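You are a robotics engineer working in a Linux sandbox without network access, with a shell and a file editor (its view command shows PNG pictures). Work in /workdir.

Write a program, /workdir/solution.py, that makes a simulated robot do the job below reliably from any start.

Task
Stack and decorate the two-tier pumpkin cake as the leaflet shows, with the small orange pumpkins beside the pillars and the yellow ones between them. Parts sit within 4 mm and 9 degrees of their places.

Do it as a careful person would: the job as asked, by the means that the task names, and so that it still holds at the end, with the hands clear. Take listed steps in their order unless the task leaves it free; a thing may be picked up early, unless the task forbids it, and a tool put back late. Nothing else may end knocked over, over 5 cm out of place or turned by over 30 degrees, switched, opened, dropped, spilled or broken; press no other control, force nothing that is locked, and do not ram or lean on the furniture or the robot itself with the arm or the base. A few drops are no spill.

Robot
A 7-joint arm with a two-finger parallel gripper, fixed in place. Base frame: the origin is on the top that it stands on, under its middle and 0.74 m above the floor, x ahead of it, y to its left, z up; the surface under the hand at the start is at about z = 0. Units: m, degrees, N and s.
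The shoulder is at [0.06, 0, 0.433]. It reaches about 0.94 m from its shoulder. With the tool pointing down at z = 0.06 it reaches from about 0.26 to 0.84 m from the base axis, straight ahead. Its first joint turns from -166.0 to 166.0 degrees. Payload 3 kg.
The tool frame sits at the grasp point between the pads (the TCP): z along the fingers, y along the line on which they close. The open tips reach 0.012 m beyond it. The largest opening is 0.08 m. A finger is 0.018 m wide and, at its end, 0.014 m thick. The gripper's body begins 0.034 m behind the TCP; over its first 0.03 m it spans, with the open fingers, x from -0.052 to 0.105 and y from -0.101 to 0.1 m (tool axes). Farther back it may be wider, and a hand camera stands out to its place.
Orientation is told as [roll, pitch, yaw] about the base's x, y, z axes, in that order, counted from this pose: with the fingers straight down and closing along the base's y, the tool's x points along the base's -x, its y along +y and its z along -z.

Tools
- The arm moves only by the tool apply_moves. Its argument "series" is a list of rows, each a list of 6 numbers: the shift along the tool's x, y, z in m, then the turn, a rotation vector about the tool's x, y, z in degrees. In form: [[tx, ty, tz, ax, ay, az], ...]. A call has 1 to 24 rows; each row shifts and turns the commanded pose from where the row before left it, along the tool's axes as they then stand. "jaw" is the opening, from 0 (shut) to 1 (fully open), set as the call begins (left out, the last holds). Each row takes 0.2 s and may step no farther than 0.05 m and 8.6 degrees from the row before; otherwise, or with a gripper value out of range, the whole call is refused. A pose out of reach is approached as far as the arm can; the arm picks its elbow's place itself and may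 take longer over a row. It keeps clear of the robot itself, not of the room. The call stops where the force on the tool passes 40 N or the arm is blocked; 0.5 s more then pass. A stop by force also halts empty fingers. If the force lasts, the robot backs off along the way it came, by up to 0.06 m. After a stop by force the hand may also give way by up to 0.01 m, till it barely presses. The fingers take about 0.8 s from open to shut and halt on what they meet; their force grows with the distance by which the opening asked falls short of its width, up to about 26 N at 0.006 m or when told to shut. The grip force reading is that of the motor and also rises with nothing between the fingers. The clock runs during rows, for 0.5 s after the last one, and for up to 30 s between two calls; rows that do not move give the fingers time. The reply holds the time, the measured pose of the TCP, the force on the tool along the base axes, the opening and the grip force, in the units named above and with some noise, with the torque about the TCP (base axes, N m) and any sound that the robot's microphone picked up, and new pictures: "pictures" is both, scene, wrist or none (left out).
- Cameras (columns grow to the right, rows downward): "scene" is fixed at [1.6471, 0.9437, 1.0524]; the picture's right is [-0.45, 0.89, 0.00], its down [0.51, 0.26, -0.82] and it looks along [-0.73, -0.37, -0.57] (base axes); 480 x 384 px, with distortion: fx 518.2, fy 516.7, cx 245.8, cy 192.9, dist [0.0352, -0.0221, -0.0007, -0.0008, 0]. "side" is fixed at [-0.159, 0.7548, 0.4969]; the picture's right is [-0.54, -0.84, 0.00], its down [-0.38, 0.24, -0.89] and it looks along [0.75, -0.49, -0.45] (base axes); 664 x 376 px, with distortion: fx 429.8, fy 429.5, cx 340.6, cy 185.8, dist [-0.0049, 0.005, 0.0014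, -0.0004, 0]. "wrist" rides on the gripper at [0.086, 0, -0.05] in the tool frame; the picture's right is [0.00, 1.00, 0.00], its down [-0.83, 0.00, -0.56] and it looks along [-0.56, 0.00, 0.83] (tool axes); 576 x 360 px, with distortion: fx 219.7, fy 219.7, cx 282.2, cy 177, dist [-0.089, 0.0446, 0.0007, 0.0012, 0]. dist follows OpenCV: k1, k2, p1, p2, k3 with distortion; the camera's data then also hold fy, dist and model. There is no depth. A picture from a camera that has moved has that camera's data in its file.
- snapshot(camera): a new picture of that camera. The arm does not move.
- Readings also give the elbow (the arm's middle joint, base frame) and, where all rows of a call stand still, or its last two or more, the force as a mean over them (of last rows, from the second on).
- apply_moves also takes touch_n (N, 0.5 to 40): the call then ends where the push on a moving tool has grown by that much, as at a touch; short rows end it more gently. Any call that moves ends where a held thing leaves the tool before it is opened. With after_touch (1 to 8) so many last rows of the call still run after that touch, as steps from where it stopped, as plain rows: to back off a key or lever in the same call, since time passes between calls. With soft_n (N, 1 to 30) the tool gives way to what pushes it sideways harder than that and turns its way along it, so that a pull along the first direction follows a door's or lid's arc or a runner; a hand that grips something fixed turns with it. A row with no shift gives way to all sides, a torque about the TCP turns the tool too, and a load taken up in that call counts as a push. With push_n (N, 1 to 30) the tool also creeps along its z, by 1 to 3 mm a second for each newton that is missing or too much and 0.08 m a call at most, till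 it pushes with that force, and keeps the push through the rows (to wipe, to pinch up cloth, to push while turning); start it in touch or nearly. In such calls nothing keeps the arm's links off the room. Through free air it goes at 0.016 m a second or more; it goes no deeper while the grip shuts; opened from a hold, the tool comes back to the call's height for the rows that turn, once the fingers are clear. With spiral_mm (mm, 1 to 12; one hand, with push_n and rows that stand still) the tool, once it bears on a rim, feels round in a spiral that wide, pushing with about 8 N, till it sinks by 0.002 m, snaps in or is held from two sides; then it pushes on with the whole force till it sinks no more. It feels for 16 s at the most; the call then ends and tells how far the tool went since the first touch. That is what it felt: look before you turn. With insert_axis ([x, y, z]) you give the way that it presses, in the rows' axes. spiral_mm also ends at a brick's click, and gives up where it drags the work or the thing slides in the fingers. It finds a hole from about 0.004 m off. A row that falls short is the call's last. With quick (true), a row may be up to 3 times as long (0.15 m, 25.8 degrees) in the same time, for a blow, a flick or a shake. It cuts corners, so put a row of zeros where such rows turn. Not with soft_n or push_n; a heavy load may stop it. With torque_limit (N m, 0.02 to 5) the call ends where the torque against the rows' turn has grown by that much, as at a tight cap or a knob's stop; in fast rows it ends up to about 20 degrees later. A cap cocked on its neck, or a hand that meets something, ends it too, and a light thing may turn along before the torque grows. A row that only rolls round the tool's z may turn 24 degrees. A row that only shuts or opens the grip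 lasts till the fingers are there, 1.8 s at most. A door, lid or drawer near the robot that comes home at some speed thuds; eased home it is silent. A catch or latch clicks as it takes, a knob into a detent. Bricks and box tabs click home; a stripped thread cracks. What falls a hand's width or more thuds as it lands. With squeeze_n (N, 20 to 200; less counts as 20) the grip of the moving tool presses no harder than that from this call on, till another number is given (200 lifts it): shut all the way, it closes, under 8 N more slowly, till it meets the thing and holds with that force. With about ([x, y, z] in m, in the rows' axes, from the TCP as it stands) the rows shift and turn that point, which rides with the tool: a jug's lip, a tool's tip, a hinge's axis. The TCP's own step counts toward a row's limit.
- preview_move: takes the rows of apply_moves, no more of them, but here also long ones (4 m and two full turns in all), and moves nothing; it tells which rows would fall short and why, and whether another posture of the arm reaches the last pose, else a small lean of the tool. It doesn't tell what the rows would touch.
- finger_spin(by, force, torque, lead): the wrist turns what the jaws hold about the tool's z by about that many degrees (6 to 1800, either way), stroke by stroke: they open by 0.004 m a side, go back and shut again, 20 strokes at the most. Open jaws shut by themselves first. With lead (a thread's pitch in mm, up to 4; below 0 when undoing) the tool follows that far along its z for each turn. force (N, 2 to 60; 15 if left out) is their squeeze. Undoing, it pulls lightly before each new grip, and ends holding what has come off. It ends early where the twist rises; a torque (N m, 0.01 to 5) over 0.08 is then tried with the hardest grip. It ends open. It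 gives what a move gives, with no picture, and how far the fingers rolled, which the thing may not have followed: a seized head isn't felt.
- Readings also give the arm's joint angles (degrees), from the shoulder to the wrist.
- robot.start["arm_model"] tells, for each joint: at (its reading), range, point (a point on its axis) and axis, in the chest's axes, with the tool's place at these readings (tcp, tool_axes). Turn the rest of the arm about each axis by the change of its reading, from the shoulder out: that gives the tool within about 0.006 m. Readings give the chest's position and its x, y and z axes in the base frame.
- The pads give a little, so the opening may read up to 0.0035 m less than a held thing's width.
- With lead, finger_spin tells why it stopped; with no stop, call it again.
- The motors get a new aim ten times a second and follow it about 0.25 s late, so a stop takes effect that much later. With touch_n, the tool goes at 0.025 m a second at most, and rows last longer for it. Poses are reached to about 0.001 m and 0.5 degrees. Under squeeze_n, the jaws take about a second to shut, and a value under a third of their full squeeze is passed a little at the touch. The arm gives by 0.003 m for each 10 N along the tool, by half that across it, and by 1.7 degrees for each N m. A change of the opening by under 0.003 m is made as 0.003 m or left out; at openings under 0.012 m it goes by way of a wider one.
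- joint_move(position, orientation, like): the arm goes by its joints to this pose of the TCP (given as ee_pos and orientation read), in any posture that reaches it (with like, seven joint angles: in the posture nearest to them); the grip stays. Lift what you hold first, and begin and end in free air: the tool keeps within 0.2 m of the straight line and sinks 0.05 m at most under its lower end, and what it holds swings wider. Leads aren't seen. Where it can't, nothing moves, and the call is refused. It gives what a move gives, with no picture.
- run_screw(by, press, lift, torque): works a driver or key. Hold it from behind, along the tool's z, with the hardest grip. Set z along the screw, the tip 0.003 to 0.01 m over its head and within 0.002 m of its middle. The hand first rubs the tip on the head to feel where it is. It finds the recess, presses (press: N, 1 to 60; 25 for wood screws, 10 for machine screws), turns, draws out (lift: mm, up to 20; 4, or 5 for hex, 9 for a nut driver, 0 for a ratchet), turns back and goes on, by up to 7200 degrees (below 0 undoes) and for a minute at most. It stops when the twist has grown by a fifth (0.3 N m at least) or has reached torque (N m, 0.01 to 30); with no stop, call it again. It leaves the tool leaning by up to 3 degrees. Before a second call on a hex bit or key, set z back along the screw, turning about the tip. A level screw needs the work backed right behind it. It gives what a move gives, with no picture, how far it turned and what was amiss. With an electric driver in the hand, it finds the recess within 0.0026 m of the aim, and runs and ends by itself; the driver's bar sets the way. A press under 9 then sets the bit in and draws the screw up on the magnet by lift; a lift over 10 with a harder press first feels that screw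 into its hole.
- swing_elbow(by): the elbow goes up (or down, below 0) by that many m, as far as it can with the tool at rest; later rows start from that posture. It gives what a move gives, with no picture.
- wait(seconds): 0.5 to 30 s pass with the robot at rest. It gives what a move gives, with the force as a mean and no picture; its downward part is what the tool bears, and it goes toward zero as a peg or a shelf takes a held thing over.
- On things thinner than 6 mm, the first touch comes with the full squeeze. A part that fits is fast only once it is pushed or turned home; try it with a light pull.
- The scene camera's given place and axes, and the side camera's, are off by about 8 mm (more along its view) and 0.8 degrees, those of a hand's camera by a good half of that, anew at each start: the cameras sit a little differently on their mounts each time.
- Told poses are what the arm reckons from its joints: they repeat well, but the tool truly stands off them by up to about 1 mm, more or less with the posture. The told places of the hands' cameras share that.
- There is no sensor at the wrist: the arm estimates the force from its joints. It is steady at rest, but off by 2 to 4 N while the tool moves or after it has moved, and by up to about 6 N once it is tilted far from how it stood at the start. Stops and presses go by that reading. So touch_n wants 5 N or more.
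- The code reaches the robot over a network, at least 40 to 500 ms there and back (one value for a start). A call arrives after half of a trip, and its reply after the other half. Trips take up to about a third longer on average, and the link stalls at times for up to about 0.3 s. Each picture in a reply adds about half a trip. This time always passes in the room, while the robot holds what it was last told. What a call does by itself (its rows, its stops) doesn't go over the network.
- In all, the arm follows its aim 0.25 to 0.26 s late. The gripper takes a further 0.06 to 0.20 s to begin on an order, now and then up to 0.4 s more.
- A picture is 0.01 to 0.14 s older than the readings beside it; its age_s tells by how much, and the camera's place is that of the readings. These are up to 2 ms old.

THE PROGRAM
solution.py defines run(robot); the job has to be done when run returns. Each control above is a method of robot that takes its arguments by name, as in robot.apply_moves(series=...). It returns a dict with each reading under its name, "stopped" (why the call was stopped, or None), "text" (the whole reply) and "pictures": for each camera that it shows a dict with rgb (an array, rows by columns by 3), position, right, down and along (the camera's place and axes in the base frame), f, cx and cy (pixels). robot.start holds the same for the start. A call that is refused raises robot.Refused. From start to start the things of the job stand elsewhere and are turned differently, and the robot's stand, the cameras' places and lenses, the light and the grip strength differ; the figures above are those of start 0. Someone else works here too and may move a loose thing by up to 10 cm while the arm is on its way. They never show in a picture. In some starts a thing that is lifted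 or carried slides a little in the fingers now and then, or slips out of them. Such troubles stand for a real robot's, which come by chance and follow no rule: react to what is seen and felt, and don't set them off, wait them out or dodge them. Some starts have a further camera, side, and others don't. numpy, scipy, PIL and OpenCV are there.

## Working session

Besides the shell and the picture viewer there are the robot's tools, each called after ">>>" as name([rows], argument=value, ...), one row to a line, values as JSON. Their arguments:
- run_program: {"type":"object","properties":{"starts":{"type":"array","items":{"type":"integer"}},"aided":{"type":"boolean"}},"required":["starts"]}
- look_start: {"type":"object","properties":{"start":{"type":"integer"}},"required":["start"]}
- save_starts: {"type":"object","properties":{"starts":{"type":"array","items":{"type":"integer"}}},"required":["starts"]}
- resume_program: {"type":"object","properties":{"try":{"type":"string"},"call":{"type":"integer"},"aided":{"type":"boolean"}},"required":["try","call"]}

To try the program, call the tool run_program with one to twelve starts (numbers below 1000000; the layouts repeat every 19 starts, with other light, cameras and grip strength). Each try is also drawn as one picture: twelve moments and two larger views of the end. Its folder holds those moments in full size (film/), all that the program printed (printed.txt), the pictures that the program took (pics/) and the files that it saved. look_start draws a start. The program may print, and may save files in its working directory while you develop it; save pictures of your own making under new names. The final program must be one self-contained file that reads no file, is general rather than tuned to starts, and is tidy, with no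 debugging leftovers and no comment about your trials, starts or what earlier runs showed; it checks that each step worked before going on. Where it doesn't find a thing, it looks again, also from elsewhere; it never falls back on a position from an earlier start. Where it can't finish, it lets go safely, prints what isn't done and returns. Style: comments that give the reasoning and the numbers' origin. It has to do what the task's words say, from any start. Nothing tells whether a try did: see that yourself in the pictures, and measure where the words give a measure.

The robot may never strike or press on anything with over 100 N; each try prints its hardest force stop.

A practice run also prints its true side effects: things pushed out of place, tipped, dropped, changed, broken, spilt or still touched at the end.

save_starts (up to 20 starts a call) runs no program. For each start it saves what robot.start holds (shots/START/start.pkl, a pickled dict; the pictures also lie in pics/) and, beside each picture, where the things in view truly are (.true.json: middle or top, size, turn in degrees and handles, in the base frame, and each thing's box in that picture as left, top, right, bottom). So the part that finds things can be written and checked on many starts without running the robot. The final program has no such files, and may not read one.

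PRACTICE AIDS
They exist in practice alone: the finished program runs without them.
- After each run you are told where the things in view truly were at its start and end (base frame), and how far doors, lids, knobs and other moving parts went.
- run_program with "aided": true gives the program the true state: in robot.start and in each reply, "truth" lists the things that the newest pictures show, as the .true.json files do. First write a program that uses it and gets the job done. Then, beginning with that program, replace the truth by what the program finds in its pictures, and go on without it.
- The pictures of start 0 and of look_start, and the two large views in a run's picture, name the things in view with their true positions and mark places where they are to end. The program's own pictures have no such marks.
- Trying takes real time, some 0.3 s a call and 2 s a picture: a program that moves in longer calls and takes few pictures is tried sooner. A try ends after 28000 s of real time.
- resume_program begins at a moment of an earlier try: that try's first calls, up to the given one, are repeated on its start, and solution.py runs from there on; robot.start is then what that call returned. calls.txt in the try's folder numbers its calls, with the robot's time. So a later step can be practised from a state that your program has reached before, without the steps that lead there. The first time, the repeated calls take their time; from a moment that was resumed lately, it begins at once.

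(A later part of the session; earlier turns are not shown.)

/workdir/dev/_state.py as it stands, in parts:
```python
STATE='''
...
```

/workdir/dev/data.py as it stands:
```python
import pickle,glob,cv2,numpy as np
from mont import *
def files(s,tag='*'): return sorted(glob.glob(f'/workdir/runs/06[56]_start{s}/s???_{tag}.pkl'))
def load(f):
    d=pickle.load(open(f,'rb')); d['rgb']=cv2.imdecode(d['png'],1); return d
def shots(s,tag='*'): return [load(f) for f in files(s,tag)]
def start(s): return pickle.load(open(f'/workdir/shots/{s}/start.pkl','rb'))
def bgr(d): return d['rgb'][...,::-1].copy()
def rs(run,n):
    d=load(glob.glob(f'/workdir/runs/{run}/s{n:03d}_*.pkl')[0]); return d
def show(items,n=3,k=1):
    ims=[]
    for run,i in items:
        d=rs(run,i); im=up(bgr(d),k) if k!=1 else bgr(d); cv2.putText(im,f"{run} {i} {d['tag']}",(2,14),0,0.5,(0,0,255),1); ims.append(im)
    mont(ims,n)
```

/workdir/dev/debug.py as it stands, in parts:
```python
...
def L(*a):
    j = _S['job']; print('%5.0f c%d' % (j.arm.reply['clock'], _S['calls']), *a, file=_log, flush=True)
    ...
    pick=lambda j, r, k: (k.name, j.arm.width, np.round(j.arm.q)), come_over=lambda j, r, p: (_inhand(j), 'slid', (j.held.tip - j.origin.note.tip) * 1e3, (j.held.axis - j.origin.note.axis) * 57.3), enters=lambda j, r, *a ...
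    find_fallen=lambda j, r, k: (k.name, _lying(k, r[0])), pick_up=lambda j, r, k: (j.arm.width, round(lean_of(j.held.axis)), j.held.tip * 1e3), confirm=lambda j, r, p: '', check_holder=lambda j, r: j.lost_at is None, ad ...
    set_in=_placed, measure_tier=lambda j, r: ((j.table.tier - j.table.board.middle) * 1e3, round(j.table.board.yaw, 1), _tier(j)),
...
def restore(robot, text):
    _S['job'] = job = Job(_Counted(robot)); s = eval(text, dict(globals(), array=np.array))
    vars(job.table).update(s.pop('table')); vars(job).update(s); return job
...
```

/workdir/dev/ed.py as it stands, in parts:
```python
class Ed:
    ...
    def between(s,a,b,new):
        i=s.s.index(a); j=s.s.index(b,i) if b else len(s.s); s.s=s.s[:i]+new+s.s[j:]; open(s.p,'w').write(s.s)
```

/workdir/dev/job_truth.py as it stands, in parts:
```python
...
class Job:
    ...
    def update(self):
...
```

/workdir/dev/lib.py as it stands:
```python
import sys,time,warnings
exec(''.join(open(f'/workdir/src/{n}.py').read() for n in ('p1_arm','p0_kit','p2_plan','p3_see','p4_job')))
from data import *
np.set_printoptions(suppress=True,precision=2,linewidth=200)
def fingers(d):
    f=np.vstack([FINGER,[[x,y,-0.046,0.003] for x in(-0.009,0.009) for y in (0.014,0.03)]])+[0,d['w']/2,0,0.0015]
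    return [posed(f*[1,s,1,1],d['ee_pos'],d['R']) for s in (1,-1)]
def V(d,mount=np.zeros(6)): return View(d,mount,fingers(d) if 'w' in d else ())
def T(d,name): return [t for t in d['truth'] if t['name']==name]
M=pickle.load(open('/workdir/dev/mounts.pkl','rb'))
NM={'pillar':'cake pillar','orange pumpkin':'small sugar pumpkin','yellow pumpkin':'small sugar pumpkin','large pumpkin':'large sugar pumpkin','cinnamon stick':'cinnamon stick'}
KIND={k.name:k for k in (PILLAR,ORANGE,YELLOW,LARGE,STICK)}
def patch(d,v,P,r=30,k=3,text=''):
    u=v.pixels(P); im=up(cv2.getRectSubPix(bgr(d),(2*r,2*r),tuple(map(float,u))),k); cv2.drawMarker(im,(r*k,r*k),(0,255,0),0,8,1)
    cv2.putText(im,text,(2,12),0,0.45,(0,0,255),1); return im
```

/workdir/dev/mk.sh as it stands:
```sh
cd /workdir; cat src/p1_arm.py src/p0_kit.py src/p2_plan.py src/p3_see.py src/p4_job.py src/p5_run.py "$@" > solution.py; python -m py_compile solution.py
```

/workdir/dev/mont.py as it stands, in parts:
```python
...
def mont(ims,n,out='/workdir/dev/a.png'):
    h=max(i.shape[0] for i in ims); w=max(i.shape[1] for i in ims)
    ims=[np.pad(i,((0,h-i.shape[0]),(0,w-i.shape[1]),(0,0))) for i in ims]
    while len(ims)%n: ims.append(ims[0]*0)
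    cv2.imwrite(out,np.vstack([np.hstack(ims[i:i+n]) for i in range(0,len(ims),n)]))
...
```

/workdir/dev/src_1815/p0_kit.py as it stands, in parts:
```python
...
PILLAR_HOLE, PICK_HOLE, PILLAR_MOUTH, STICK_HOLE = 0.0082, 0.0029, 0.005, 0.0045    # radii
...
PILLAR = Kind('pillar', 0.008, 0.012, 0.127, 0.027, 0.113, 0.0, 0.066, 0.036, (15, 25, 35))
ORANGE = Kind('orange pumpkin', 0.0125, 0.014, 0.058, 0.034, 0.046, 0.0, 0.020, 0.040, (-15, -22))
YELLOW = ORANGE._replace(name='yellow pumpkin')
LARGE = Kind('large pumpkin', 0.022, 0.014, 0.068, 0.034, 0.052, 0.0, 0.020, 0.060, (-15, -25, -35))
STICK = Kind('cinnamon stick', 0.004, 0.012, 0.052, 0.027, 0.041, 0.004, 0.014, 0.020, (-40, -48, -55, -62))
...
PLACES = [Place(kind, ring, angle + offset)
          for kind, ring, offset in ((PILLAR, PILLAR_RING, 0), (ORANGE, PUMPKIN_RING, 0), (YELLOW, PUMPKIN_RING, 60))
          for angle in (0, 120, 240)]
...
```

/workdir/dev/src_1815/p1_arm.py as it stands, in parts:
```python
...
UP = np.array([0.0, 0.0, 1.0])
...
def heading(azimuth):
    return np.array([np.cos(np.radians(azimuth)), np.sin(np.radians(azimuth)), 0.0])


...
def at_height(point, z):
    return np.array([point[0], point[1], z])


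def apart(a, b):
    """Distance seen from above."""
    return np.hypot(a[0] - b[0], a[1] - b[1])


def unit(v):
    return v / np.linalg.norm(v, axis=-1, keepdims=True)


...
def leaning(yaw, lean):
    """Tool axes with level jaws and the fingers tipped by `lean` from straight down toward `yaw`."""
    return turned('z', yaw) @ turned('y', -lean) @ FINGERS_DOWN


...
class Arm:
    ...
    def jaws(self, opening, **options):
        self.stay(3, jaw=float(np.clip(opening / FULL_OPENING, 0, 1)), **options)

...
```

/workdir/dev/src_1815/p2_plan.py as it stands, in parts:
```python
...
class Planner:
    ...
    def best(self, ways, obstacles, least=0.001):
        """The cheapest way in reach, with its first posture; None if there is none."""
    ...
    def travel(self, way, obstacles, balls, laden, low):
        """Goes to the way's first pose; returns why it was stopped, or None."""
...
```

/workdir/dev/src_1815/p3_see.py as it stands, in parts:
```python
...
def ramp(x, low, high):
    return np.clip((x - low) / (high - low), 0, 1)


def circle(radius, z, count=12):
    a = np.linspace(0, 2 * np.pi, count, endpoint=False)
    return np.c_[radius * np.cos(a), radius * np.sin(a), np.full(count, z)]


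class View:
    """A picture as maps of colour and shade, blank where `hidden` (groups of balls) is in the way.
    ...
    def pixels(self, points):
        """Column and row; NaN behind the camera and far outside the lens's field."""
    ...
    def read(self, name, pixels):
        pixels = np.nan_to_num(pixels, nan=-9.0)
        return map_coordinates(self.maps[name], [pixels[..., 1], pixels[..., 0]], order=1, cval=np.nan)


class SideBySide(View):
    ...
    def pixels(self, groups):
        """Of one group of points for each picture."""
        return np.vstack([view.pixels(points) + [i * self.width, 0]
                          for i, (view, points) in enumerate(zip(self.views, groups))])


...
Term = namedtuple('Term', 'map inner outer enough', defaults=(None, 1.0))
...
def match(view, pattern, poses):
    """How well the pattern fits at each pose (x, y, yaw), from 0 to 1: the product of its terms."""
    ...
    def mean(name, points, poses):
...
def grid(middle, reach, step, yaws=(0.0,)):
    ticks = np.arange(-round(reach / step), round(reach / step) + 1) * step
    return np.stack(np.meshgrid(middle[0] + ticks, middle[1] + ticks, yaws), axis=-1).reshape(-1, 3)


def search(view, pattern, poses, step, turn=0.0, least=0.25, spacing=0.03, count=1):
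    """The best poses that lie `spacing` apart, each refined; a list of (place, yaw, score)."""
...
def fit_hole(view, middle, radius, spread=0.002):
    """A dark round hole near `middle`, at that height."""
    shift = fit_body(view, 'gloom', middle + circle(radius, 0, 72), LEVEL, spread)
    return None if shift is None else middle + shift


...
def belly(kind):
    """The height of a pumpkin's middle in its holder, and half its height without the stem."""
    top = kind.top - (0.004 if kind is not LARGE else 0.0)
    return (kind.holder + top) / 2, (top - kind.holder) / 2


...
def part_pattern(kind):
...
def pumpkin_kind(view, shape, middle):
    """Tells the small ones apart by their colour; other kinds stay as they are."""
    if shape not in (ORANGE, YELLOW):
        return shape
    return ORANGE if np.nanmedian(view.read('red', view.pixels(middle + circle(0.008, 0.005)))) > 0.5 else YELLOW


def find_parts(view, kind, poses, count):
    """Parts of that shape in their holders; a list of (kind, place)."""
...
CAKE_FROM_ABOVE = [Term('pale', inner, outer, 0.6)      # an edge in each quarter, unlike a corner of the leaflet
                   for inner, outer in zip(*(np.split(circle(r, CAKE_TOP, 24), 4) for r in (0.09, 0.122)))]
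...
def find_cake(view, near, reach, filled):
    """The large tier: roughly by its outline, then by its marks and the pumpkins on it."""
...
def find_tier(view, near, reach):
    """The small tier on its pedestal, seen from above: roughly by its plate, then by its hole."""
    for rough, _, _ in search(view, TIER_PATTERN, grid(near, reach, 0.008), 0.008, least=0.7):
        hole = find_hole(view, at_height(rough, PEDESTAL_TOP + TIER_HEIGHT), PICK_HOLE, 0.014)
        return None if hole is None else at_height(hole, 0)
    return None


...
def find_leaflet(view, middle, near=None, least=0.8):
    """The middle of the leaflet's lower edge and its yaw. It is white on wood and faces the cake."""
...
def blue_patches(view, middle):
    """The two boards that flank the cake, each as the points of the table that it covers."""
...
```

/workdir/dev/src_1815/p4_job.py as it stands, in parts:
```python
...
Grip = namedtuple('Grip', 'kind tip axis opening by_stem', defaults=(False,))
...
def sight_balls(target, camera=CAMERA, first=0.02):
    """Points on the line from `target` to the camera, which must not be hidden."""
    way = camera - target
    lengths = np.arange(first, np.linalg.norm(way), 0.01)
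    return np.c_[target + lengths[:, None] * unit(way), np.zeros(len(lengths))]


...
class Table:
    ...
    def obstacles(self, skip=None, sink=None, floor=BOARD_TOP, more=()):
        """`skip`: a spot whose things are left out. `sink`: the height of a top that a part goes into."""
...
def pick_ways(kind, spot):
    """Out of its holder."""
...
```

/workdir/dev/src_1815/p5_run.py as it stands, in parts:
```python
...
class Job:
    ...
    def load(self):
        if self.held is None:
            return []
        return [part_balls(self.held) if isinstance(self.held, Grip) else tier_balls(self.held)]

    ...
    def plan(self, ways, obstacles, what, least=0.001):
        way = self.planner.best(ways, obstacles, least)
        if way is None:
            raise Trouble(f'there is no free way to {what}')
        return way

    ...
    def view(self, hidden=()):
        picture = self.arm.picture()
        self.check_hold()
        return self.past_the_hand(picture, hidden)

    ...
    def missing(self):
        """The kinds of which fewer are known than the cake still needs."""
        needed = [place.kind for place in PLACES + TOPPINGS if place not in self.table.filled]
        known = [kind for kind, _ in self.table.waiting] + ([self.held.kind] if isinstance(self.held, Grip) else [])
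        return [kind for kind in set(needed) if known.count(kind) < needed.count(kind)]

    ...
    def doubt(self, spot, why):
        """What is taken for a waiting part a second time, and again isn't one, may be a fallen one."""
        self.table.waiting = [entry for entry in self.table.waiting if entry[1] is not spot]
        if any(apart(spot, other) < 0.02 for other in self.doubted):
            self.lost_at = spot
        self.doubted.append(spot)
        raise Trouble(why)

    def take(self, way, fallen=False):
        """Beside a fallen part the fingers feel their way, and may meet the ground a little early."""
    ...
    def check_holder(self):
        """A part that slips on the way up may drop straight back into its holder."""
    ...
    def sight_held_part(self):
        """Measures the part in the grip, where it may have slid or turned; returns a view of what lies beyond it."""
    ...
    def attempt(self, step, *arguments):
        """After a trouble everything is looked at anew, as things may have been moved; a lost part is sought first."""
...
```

```bash
cd /workdir/dev; cat ed.py; cat mkr.sh; ls ../runs/211_start300 | grep state | head -12 | tr '\n' ' '; grep -n "^def \|^class \|    def " ../src/p1_arm.py ../src/p2_plan.py | cut -d: -f3- | tr '\n' ';' | sed 's/  */ /g'; cat ../runs/*/log.txt | grep -A1 "pick pillar" | grep come_over | awk -F'slid' '{print $2}' | tr -d '[]' | awk '($4>3||$4<-3||$3>3)' | head -40
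```

```text
class Ed:
    def __init__(s,n): s.p=f'/workdir/src/{n}.py'; s.s=open(s.p).read()
    def __call__(s,a,b):
        assert s.s.count(a)==1,(s.s.count(a),a)
        s.s=s.s.replace(a,b); open(s.p,'w').write(s.s)
    def between(s,a,b,new):
        i=s.s.index(a); j=s.s.index(b,i) if b else len(s.s); s.s=s.s[:i]+new+s.s[j:]; open(s.p,'w').write(s.s)
# mkr.sh statefile script
cd /workdir; (echo "STATE='''"; cat $1; echo "'''.strip()") > dev/_state.py; sh dev/mk.sh dev/debug.py dev/_state.py $2
state000_survey.txt state014_add_part.txt state022_set_in.txt state050_add_part.txt state058_set_in.txt state085_add_part.txt state093_set_in.txt state124_add_part.txt state132_set_in.txt state161_add_part.txt state171_set_in.txt state203_add_part.txt class Trouble(Exception):;def heading(azimuth):;def azimuth_of(v):;def tilt_of(axis):;def wrap(angle, period=360.0):;def at_height(point, z):;def apart(a, b):;def unit(v):;def turned(axis, angle):;def leaning(yaw, lean):;def sideways(azimuth, pitch):;class Kinematics:; def __init__(self, start):; def forward(self, q):; def inverse(self, p, R, seed):; def seeds(self, p, R):; def margin(self, q):;def rows_between(p0, R0, p, R, step, turn):;class Arm:; def __init__(self, robot):; def move(self, p, R, step=0.02, turn=6.0, rest=0, **options):; def align(self, p, R, point=np.zeros(3)):; def swing(self, p, R, q):; def stay(self, rows=1, **options):; def jaws(self, opening, **options):; def order_rounded_down(self, opening):; def reached(order):; def wait(self, seconds):; def picture(self):;def shell(low, high, radius=0.0, pitch=0.012):;def hand_balls(opening):;def posed(balls, p, R):;def forearm_balls(points, axes):;def box_gap(balls, middle, axes, half):;def drum_gap(balls, drums):;class Obstacles:; def __init__(self, drums=(), boxes=(),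 floor=0.0, room=()):; def gap(self, balls):; def room_gap(self, balls):; def gap_along(self, way, least=-1.0):;class Planner:; def __init__(self, arm):; def sound(self, q):; def posture(self, p, R, seed=None):; def arm_gap(self, q, obstacles):; def best(self, ways, obstacles, least=0.001):; def gaps_at(self, q, balls, obstacles):; def leg_is_free(self, qa, qb, balls, obstacles, spare):; def is_free(self, stops, balls, obstacles, spare):; def route(self, p, R, q, balls, obstacles, spare):; def raised(place, tool, posture, z):; def low_route(self, p, R, q, balls, obstacles, spare=0.016):; def roomiest_route(self, way, balls, obstacles):; def swing(self, p, R, q, splits=2):; def creep(self, p, R, q):; def travel(self, way, obstacles, balls, laden, low):;
```

```bash
cd /workdir/dev; cat > e1.py <<'E'
from ed import Ed
e=Ed('p3_see')
e('''def part_pieces(kind):
''','''def find_in_holder(view, kind, spot):
    """The place and the axis of the part in that holder, or None.

    A pillar that has dropped back into its holder may come to rest on the rim, leaning by 10 degrees.
    """
    for other, place in find_parts(view, kind, grid(spot, 0.006, 0.003), 1):
        if other is kind and apart(place, spot) < 0.006:
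            return place, UP
    if kind is not PILLAR:
        return None
    foot, shear = at_height(spot, kind.foot), np.tan(np.radians(10))

    def sheared(points):
        return None if points is None else np.c_[points[:, 0] + shear * (points[:, 2] - kind.foot), points[:, 1:]]

    pattern = [Term(name, sheared(inner), sheared(outer), enough) for name, inner, outer, enough in part_pattern(kind)]
    for place, yaw, _ in search(view, pattern, grid(spot, 0.003, 0.003, np.arange(0, 360, 8)), 0.003, 8, least=0.7):
        mouth = fit_hole(view, at_height(place, kind.top) + shear * (kind.top - kind.foot) * heading(yaw), PILLAR_MOUTH)
        return None if mouth is None else (spot, unit(mouth - foot))
    return None


def part_pieces(kind):
''')
e=Ed('p4_job')
e('''def pick_ways(kind, spot):
    """Out of its holder."""
    for (rank, lean), yaw in itertools.product(enumerate(kind.leans), range(0, 360, 15 if kind is not STICK else 6)):
        R = leaning(yaw, lean)
        grasp = at_height(spot, kind.grip) - kind.short * R[:, 2]
        grip = Grip(kind, R.T @ (at_height(spot, kind.foot) - grasp), R.T @ UP, kind.opening)
        sight = sight_balls(R.T @ (at_height(spot, kind.top) - grasp) + [0, 0, 0.06])
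''','''def pick_ways(kind, spot, axis=UP):
    """Out of its holder, in which it stands along `axis`."""
    foot, tilt = at_height(spot, kind.foot), Rotation.align_vectors([axis], [UP])[0].as_matrix()
    for (rank, lean), yaw in itertools.product(enumerate(kind.leans), range(0, 360, 15 if kind is not STICK else 6)):
        R = tilt @ leaning(yaw, lean)
        grasp = foot + (kind.grip - kind.foot) * axis - kind.short * R[:, 2]
        grip = Grip(kind, R.T @ (foot - grasp), R.T @ axis, kind.opening)
        sight = sight_balls(R.T @ (foot + (kind.top - kind.foot) * axis - grasp) + [0, 0, 0.06])
''')
e=Ed('p5_run')
e('''        found = find_parts(self.view(), kind, grid(spot, 0.006, 0.003), 1)
        if not found or found[0][0] is not kind or apart(found[0][1], spot) > 0.006:
            self.doubt(spot, f'the {kind.name} is not where it was')
        table.waiting = [entry for entry in table.waiting if entry[1] is not spot]
        table.holders.append((kind, spot))
        self.take(way._replace(poses=[(p + found[0][1] - spot, R) for p, R in way.poses]))
''','''        found = find_in_holder(self.view(), kind, spot)
        if found is None:
            self.doubt(spot, f'the {kind.name} is not where it was')
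        place, axis = found
        table.waiting = [entry for entry in table.waiting if entry[1] is not spot]
        table.holders.append((kind, spot))
        if axis is not UP:
            way = self.plan(pick_ways(kind, spot, axis), table.obstacles(skip=spot), f'the leaning {kind.name}')
            self.travel(way)
        self.take(way._replace(poses=[(p + place - spot, R) for p, R in way.poses]))
''')
e.between('    def check_holder(self):','    def sight_held_part(self):','''    def check_holders(self, kind):
        """A part that slips on the way up may drop straight back into its holder."""
        table = self.table
        for spot in [p for other, p in table.holders[::-1] if other is kind]:
            if self.lost_at is not None and apart(self.lost_at, spot) > 0.03:
                continue
            way = self.planner.best(pick_ways(kind, spot), table.obstacles(skip=spot), -0.002)
            if way and all(apart(spot, other) > 0.02 for _, other in table.waiting):
                self.arm.jaws(kind.opening)
                self.travel(way)
                if find_in_holder(self.view(), kind, spot):
                    table.waiting.append((kind, spot))
                    self.lost_at = None
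                    return

''')
e('''        if self.lost_at is not None and self.table.holders:
            self.check_holder()
''','''        if self.held is None and place.kind in self.missing():
            self.check_holders(place.kind)
''')
E
python e1.py; sed -i 's/check_holder=lambda j, r: j.lost_at is None/check_holders=lambda j, r, k: (j.lost_at is None, len(j.table.waiting))/' debug.py
cat > e.py <<'E'
QUIET=False
def run(robot):
    job=restore(robot,STATE)
    for place in PLACES[2:4]: job.attempt(job.add_part,place)
E
cd ..; sh dev/mkr.sh runs/211_start300/state093_set_in.txt dev/e.py
```

```text
(no output)
```

>>> resume_program(try="210_start300", call=96, aided=true)

```text
start 300: the program ran to its end; ended at 377 s after 140 calls; force stops 0; side effects: none; picture: runs/215_start300/film.png
truly, at the start (base frame, m): cake pillar middle [0.698, 0.315, 0.07], turned -166.0 degrees; cake pillar middle [0.762, 0.331, 0.07], turned -166.0 degrees; cake pillar middle [0.825, 0.347, 0.07], turned -166.0 degrees; small sugar pumpkin middle [0.254, 0.372, 0.036], turned -178.0 degrees; small sugar pumpkin middle [0.189, 0.37, 0.036], turned -178.0 degrees; small sugar pumpkin middle [0.191, 0.305, 0.036], turned -178.0 degrees; small sugar pumpkin middle [0.256, 0.307, 0.036], turned -178.0 degrees; small sugar pumpkin middle [0.124, 0.368, 0.036], turned -178.0 degrees; small sugar pumpkin middle [0.126, 0.303, 0.036], turned -178.0 degrees; small cake tier middle [0.798, 0.186, 0.073], turned -166.0 degrees; large sugar pumpkin middle [0.234, 0.212, 0.041], turned -178.0 degrees; cinnamon stick middle [0.149, 0.209, 0.032], turned -178.0 degrees; large cake tier middle [0.465, 0.205, 0.039], turned -180.0 degrees; decoration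 board middle [0.193, 0.26, 0.017], turned -178.0 degrees; cake leaflet middle [0.435, -0.077, 0.133], turned 178.0 degrees
truly, at the end (base frame, m): cake pillar middle [0.504, 0.228, 0.07], turned -55.0 degrees; cake pillar middle [0.426, 0.228, 0.07], turned -107.0 degrees; cake pillar middle [0.464, 0.159, 0.07], turned -117.0 degrees; small sugar pumpkin middle [0.535, 0.246, 0.08], turned 142.0 degrees; small sugar pumpkin middle [0.189, 0.37, 0.036], turned -178.0 degrees; small sugar pumpkin middle [0.191, 0.305, 0.036], turned -178.0 degrees; small sugar pumpkin middle [0.256, 0.307, 0.036], turned -178.0 degrees; small sugar pumpkin middle [0.124, 0.368, 0.036], turned -178.0 degrees; small sugar pumpkin middle [0.126, 0.303, 0.036], turned -178.0 degrees; small cake tier middle [0.798, 0.186, 0.073], turned -166.0 degrees; large sugar pumpkin middle [0.234, 0.212, 0.041], turned -178.0 degrees; cinnamon stick middle [0.149, 0.209, 0.032], turned -178.0 degrees; large cake tier middle [0.465, 0.205, 0.039], turned 180.0 degrees; tier board middle [0.79, 0.22, 0.026], turned -166.0 degrees; cake leaflet middle [0.435, -0.077, 0.133], turned 178.0 degrees; decoration board middle [0.193, 0.26, 0.017], turned -178.0 degrees
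TROUBLE come_over the pillar is not in the fingers
TROUBLE find_fallen no pillar was found
TROUBLE pick the pillar is not where it was
TROUBLE pick the pillar is not where it was
```

```bash
cd /workdir; cut -c1-200 runs/215_start300/log.txt; cd dev; cat > t1.py <<'E'
exec(open('lib.py').read())
fs=sorted(glob.glob('../runs/215_start300/s*_pick.pkl')+glob.glob('../runs/215_start300/s*_checkholders.pkl'))
for f in fs:
    d=load(f); v=V(d,d['mount']); t=[t for t in T(d,'cake pillar') if t['centre'][0]>0.7]
    print(f[-22:],t and (t[0]['centre'],t[0]['tilt']), find_in_holder(v,PILLAR,np.array([0.8255,0.347,0])))
mont([bgr(load(f)) for f in fs[:6]],3)
E
python t1.py
```

```text
  162 c12 TROUBLE in come_over the pillar is not in the fingers pic -1
  162 c12 back_off 
  162 c12 check_holders False 8
  195 c26 TROUBLE in find_fallen no pillar was found pic 6
  195 c26 back_off 
  199 c28 overview [466.6 206.4   0. ] [435.5  22.2   0. ] [101, 123]
  202 c30 locate_cake [466.  203.9   0. ] 29.8
  226 c40 look_at_boards [] 9 True pics 14
  235 c43 TROUBLE in pick the pillar is not where it was pic 14
  235 c43 back_off 
  238 c45 overview [467.1 206.7   0. ] [438.4  22.2   0. ] [101, 124]
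  241 c47 locate_cake [465.9 203.8   0. ] 29.9
  264 c57 look_at_boards [] 9 True pics 22
  272 c60 TROUBLE in pick the pillar is not where it was pic 22
  272 c60 back_off 
  276 c63 check_holders True 9
  288 c72 pick pillar 0.015 [ 26.  65.  -0.  61.  -2.  32. -20.]
  298 c82 come_over (array([-1.5,  1.1, -2.5]), 2) slid [-1.5 -0.6  1.9] [0. 0. 0.]
  329 c102 set_in [-1.8  0.2] [0.012, 0.127] 0
  344 c111 pick orange pumpkin 0.0243 [ 64.  30.  -1. 139. -15.  25. -13.]
  354 c121 come_over (array([-0.5,  1.7,  0.6]), 1) slid [-0.1 -0.3 -1.2] [0. 0. 0.]
  377 c140 set_in [-1.2  1.9] [0.058, 0.102] 0
start300/s014_pick.pkl ([0.822, 0.356, 0.07], 11) (array([0.83, 0.35, 0.  ]), array([-0.06,  0.16,  0.99]))
start300/s022_pick.pkl ([0.822, 0.356, 0.07], 11) (array([0.83, 0.35, 0.  ]), array([-0.06,  0.16,  0.99]))
/s023_checkholders.pkl ([0.822, 0.356, 0.07], 11) (array([0.83, 0.35, 0.  ]), array([-0.06,  0.15,  0.99]))
start300/s024_pick.pkl ([0.822, 0.356, 0.07], 11) (array([0.83, 0.35, 0.  ]), array([-0.06,  0.15,  0.99]))
start300/s027_pick.pkl [] None
```

View /workdir/dev/a.png

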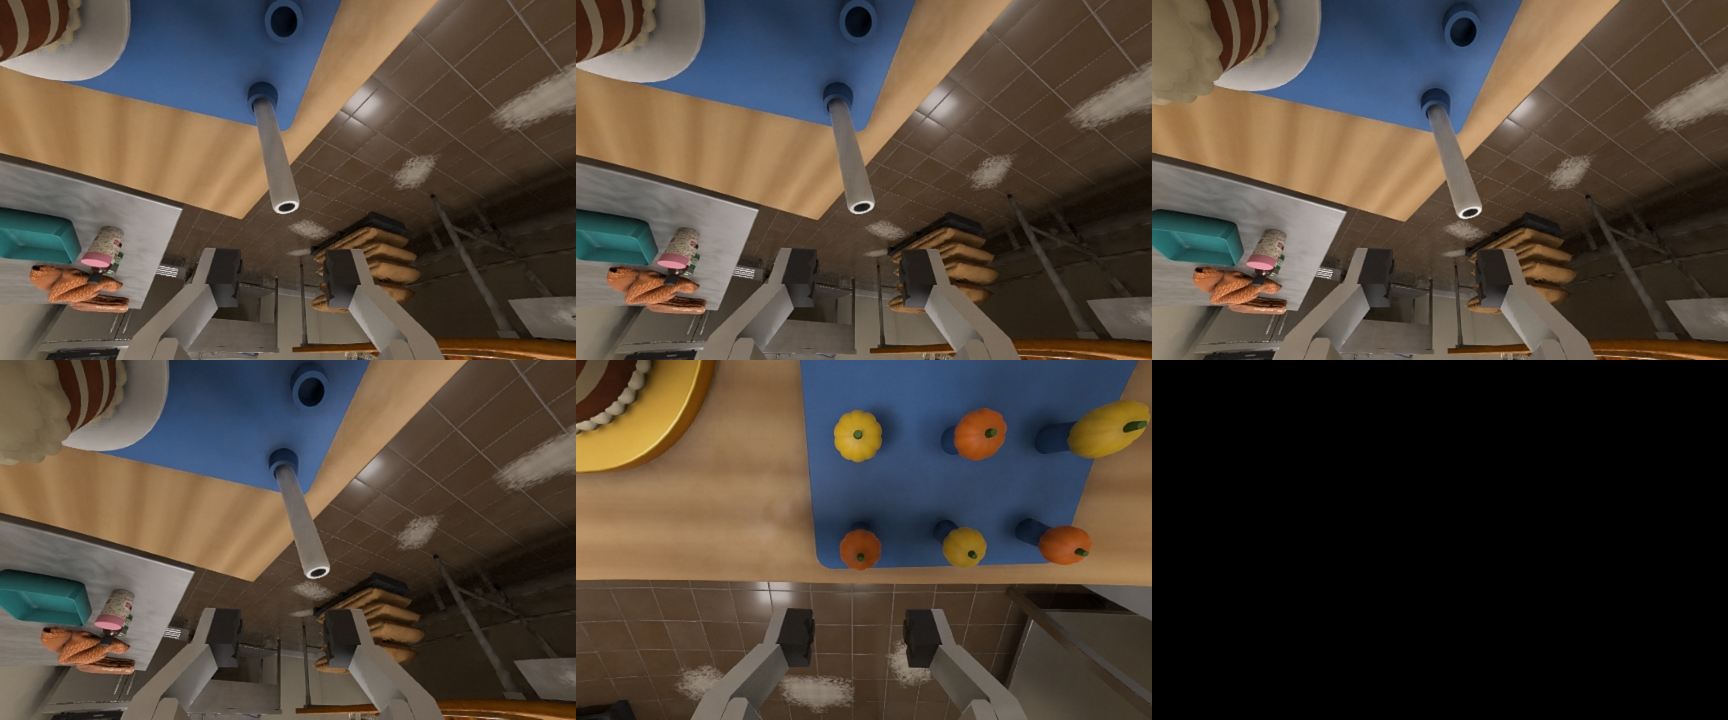

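```bash
cd /workdir/dev; cat > e1.py <<'E'
from ed import Ed
e=Ed('p5_run')
e.between("        found = find_in_holder(self.view(), kind, spot)\n        if found is None","    def doubt(",'''        view, holders = self.view(), [spot] + [p for _, p in table.holders if apart(p, spot) < 0.03]
        found = next(filter(None, (find_in_holder(view, kind, holder) for holder in holders)), None)
        if found is None:
            self.doubt(spot, f'the {kind.name} is not where it was')
        place, axis = found
        table.waiting = [entry for entry in table.waiting if entry[1] is not spot]
        table.holders.append((kind, place))
        if axis is UP:
            way = way._replace(poses=[(p + place - spot, R) for p, R in way.poses])
        else:
            way = self.plan(pick_ways(kind, place, axis), table.obstacles(skip=place), f'the leaning {kind.name}')
            self.travel(way)
        self.take(way)

''')
E
python e1.py
cat > ex.py <<'E'
exec(open('lib.py').read())
import re,sys,collections
from multiprocessing import Pool
RUNS=sorted(glob.glob('../runs/209_start*')+glob.glob('../runs/205_start*')+['../runs/211_start300'])
def gain_of(run):
    d=load(run+'/s000_overview.pkl'); v=View(d); m=at_height(T(d,'large cake tier')[0]['centre'],0)
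    return 1/np.nanmedian(v.read('B',v.pixels(m+circle(0.15,0,36))))
def lit(d,g):
    d=dict(d); d['rgb']=np.clip(d['rgb']*g,0,255).astype(np.uint8); return d
def cen(t): return at_height(t['centre'],0)
def one(a):
    run,level=a; g=level*gain_of(run) if level else 1.0; out=collections.Counter()
    def rec(k,ok): out[k+'_n']+=1; out[k]+=not ok
    for f in sorted(glob.glob(run+'/s???_*.pkl')):
        tag=f.split('_')[-1][:-4]
        if tag not in TAGS: continue
        d0=load(f); d=lit(d0,g); v=V(d,d['mount']); v0=V(d0,d0['mount'])
        if tag=='overview' and T(d,'large cake tier'):
            m=cen(T(d,'large cake tier')[0]); c=search(v,CAKE_FROM_ABOVE,grid(m+0.01,0.3,0.015),0.015,least=0.6)
            rec('cake',c and apart(c[0][0],m)<0.025); l=find_leaflet(v,m); L=T(d,'cake leaflet')
            if L: rec('leaflet',l and abs(apart(l.middle,cen(L[0]))-0.1)<0.03); rec('leaflet_false',not l or abs(apart(l.middle,cen(L[0]))-0.1)<0.03)
            rec('patches',len(blue_patches(v,m))==2)
        if tag=='calibrate':
            m=cen(T(d,'large cake tier')[0]); c=find_cake(v,m+0.01,0.04,set()); rec('marks',c and apart(c.middle,m)<0.015)
        if tag in('lookatboards','pick'):
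            for t in d['truth']:
                k={'cake pillar':PILLAR,'small sugar pumpkin':ORANGE,'large sugar pumpkin':LARGE,'cinnamon stick':STICK}.get(t['name'])
                if k and abs(t['foot_top_z'][0]-k.foot)<0.003 and not any(apart(t['centre'],c['centre'])<0.11 for c in T(d,'large cake tier')):
                    if tag=='pick' and apart(t['centre'],d['ee_pos']+0.06*d['R'][:,2])>0.02: continue
                    f1=find_parts(v,k,grid(cen(t),0.009,0.003),1); f0=find_parts(v0,k,grid(cen(t),0.009,0.003),1) if level else f1
                    rec(tag[:4]+'_'+k.name[:3],bool(f1))
                    if f1 and f0 and k is ORANGE: rec('colour',f1[0][0] is f0[0][0])
                    if f1 and f0: rec('shift',apart(f1[0][1],f0[0][1])<0.001)
        if tag=='measuretier':
            t=cen(T(d,'small cake tier')[0]); a=find_tier(v,t,0.03); rec('tier',a is not None and apart(a,t)<0.004)
    return out
TAGS=sys.argv[1].split(',')
for level in map(int,sys.argv[2].split(',')):
    runs=[(r,level) for r in RUNS] if level!=305 else [(r,0) for r in glob.glob('../runs/2[1-9]?_start305')]
    with Pool(2) as p: o=collections.Counter(); [o.update(x) for x in p.map(one,runs)]
    print(level,' '.join(f"{k}:{o[k]}/{o[k+'_n']}" for k in sorted(o) if not k.endswith('_n')))
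E
time python ex.py overview,calibrate,lookatboards,pick,measuretier 0,55,150,185,305 2>&1 | grep -v Warn | tail -8
```

```text
0 cake:0/22 colour:0/279 leaflet:2/11 leaflet_false:2/11 look_cin:28/53 look_lar:25/52 look_ora:159/312 look_pil:76/156 marks:0/84 patches:0/22 pick_cin:0/21 pick_lar:0/21 pick_ora:0/126 pick_pil:0/63 shift:0/516 tier:0/47
55 cake:0/22 colour:0/279 leaflet:2/11 leaflet_false:2/11 look_cin:28/53 look_lar:25/52 look_ora:159/312 look_pil:76/156 marks:0/84 patches:0/22 pick_cin:0/21 pick_lar:0/21 pick_ora:0/126 pick_pil:0/63 shift:0/516 tier:0/47
150 cake:1/22 colour:55/275 leaflet:2/11 leaflet_false:2/11 look_cin:28/53 look_lar:25/52 look_ora:163/312 look_pil:83/156 marks:2/84 patches:0/22 pick_cin:0/21 pick_lar:0/21 pick_ora:0/126 pick_pil:1/63 shift:5/504 tier:0/47
185 cake:22/22 colour:95/255 leaflet:11/11 leaflet_false:7/11 look_cin:28/53 look_lar:25/52 look_ora:182/312 look_pil:108/156 marks:11/84 patches:0/22 pick_cin:0/21 pick_lar:0/21 pick_ora:0/126 pick_pil:19/63 shift:3/441 tier:0/47
305 cake:27/27 colour:0/38 leaflet:18/18 leaflet_false:2/18 look_cin:8/16 look_lar:6/16 look_ora:58/96 look_pil:41/48 marks:1/5 patches:0/27 pick_pil:1/3 shift:0/65
real	1m40.812s
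user	2m44.695s
sys	0m6.446s
```

```bash
cd /workdir/dev; cat > t4.py <<'E'
exec(open('lib.py').read())
import re
rows=[]
for run in sorted(glob.glob('../runs/20[3-9]_start*')+glob.glob('../runs/19[68]_start*')+['../runs/211_start305']):
    fs=sorted(glob.glob(run+'/s???_*.pkl'))
    if not fs or 'overview' not in fs[0]: continue
    d=load(fs[0]); v=View(d); c=T(d,'large cake tier')
    if not c: continue
    m=at_height(c[0]['centre'],0); P=v.pixels(m+circle(0.15,0,36)); w=[np.nanmedian(v.read(k,P)) for k in 'RGB']
    ms=[]
    for f in fs[::2]:
        r,g,b=np.moveaxis(load(f)['rgb'].astype(float)+2,2,0); k=b>1.3*r
        ms.append(np.median(g[k]) if k.mean()>0.02 else 0)
    ms=np.array(ms); rows.append((ms.max(),run[8:],np.round(w),ms[0],np.percentile(ms[ms>0],[0,25,50,75]).round(),(ms==0).mean()))
rows.sort(key=lambda r:r[0])
for r in rows[:2]+rows[-8:]: print(*r[:5],'%.2f'%r[5])
print(np.percentile([r[2][0]/r[3] for r in rows[:-1] if r[3]],[0,10,50,90,100]))
E
python t4.py
```

```text
97.0 203_start0 [175. 131.  85.] 97.0 [84. 86. 86. 90.] 0.00
102.0 205_start257 [174. 132.  89.] 102.0 [51. 78. 87. 94.] 0.08
148.0 198_start223 [221. 164. 109.] 125.0 [ 66. 108. 116. 124.] 0.03
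149.0 209_start279 [236. 184. 127.] 149.0 [ 77. 102. 122. 125.] 0.00
150.0 206_start263 [208. 165. 116.] 126.0 [ 81. 108. 120. 131.] 0.00
151.0 198_start232 [213. 165. 113.] 124.0 [ 84. 119. 126. 133.] 0.00
153.0 209_start275 [240. 185. 127.] 144.0 [ 65. 110. 131. 140.] 0.00
163.0 198_start219 [236. 184. 127.] 144.0 [ 74. 122. 134. 141.] 0.04
171.0 198_start236 [199. 162. 120.] 128.0 [ 78. 117. 136. 147.] 0.00
223.0 211_start305 [256. 256. 181.] 211.0 [169. 198. 205. 212.] 0.00
[1.55 1.61 1.68 1.77 1.84]
```

```bash
cd /workdir/dev; cat > e1.py <<'E'
from ed import Ed
e=Ed('p3_see')
e('''        grey, warmth = rgb.mean(axis=2), (red - blue) / (red + blue)
''','''        # Overexposed, wood turns pale and orange turns yellow, as their red is cut off at 255. The boards
        # serve as a light meter: the wood's red is 1.7 times their green. Beyond 370, white would seem warm.
        clipped, boards = red > 250, blue > 1.3 * red
        ceiling = min(1.7 * np.median(green[boards]), 370) if boards.mean() > 0.02 else 0
        full_red = np.maximum(red, ceiling * clipped)
        grey, warmth = rgb.mean(axis=2), (full_red - blue) / (full_red + blue)
''')
e('''            'red': ramp(green / red, 0.72, 0.60),               # orange 0.5, sponge 0.55, yellow 0.8
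''','''            'red': np.where(clipped & (green > 170), np.nan, ramp(green / red, 0.72, 0.60)),    # orange 0.5, yellow 0.8
''')
e('''    return ORANGE if np.nanmedian(view.read('red', view.pixels(middle + circle(0.008, 0.005)))) > 0.5 else YELLOW
''','''    red = view.read('red', view.pixels(middle + np.vstack([circle(0.008, 0.005, 24), circle(0.0105, 0, 24)])))
    return ORANGE if np.sum(red > 0.5) > np.sum(red < 0.5) else YELLOW
''')
E
python e1.py; time python ex.py overview,calibrate,lookatboards,pick,measuretier 0,150,185,305 2>&1 | grep -v Warn | tail -8
```

```text
0 cake:0/22 colour:0/279 leaflet:2/11 leaflet_false:2/11 look_cin:28/53 look_lar:25/52 look_ora:159/312 look_pil:76/156 marks:0/84 patches:0/22 pick_cin:0/21 pick_lar:0/21 pick_ora:0/126 pick_pil:0/63 shift:0/516 tier:0/47
150 cake:0/22 colour:0/278 leaflet:2/11 leaflet_false:2/11 look_cin:28/53 look_lar:25/52 look_ora:160/312 look_pil:79/156 marks:0/84 patches:0/22 pick_cin:0/21 pick_lar:0/21 pick_ora:0/126 pick_pil:1/63 shift:5/511 tier:0/47
185 cake:0/22 colour:0/277 leaflet:3/11 leaflet_false:3/11 look_cin:28/53 look_lar:25/52 look_ora:161/312 look_pil:91/156 marks:0/84 patches:0/22 pick_cin:0/21 pick_lar:0/21 pick_ora:0/126 pick_pil:14/63 shift:12/485 tier:0/47
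305 cake:2/27 colour:0/54 leaflet:0/18 leaflet_false:0/18 look_cin:8/16 look_lar:6/16 look_ora:42/96 look_pil:34/48 marks:0/5 patches:0/27 pick_pil:1/3 shift:0/88
real	1m27.308s
user	2m20.736s
sys	0m5.469s
```

```bash
cd /workdir/dev; cat > t5.py <<'E'
src=open('ex.py').read(); exec(src[:src.index('def one')])
ims=[]; diff=n=0
for run,g in [(r,185*gain_of(r)) for r in RUNS[::2]]+[('../runs/211_start305',1)]:
    for f in sorted(glob.glob(run+'/s???_pick.pkl')):
        d0=load(f); d=lit(d0,g); v=V(d,d['mount']); v0=V(d0,d['mount'])
        for t in T(d,'small sugar pumpkin'):
            mid=at_height(t['centre'],belly(ORANGE)[0]); px=v0.pixels(mid+circle(0.008,0.005)); r=v0.read('G',px)/v0.read('R',px)
            if np.isfinite(r).all() and abs(t['centre'][2]-0.036)<0.002 and g!=1: n+=1; diff+=(np.median(r)<0.66)!=(pumpkin_kind(v0,ORANGE,mid) is ORANGE)
        for t in T(d,'cake pillar'):
            if apart(t['centre'],d['ee_pos']+0.06*d['R'][:,2])<0.02 and not find_parts(v,PILLAR,grid(cen(t),0.009,0.003),1):
                G=grid(cen(t),0.003,0.001); i=match(v,part_pattern(PILLAR),G).argmax()
                print(f[8:25],[round(match(v,[term],G[i:i+1])[0],2) for term in part_pattern(PILLAR)]); ims.append(bgr(d))
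print(diff,n); mont(ims[-6:],3)
E
python t5.py
```

```text
205_start257/s014 [np.float64(1.06), np.float64(1.09), np.float64(0.52), np.float64(1.05)]
205_start259/s008 [np.float64(1.08), np.float64(1.09), np.float64(0.4), np.float64(1.06)]
205_start259/s011 [np.float64(1.08), np.float64(1.09), np.float64(0.72), np.float64(1.07)]
205_start259/s014 [np.float64(1.1), np.float64(1.09), np.float64(0.57), np.float64(1.08)]
209_start272/s007 [np.float64(1.0), np.float64(1.04), np.float64(0.33), np.float64(1.06)]
209_start276/s007 [np.float64(1.08), np.float64(1.08), np.float64(0.4), np.float64(1.06)]
209_start276/s010 [np.float64(1.08), np.float64(1.06), np.float64(0.42), np.float64(1.05)]
209_start276/s013 [np.float64(1.01), np.float64(1.07), np.float64(0.15), np.float64(1.08)]
211_start305/s021 [np.float64(1.1), np.float64(1.09), np.float64(0.62), np.float64(0.96)]
0 194
```

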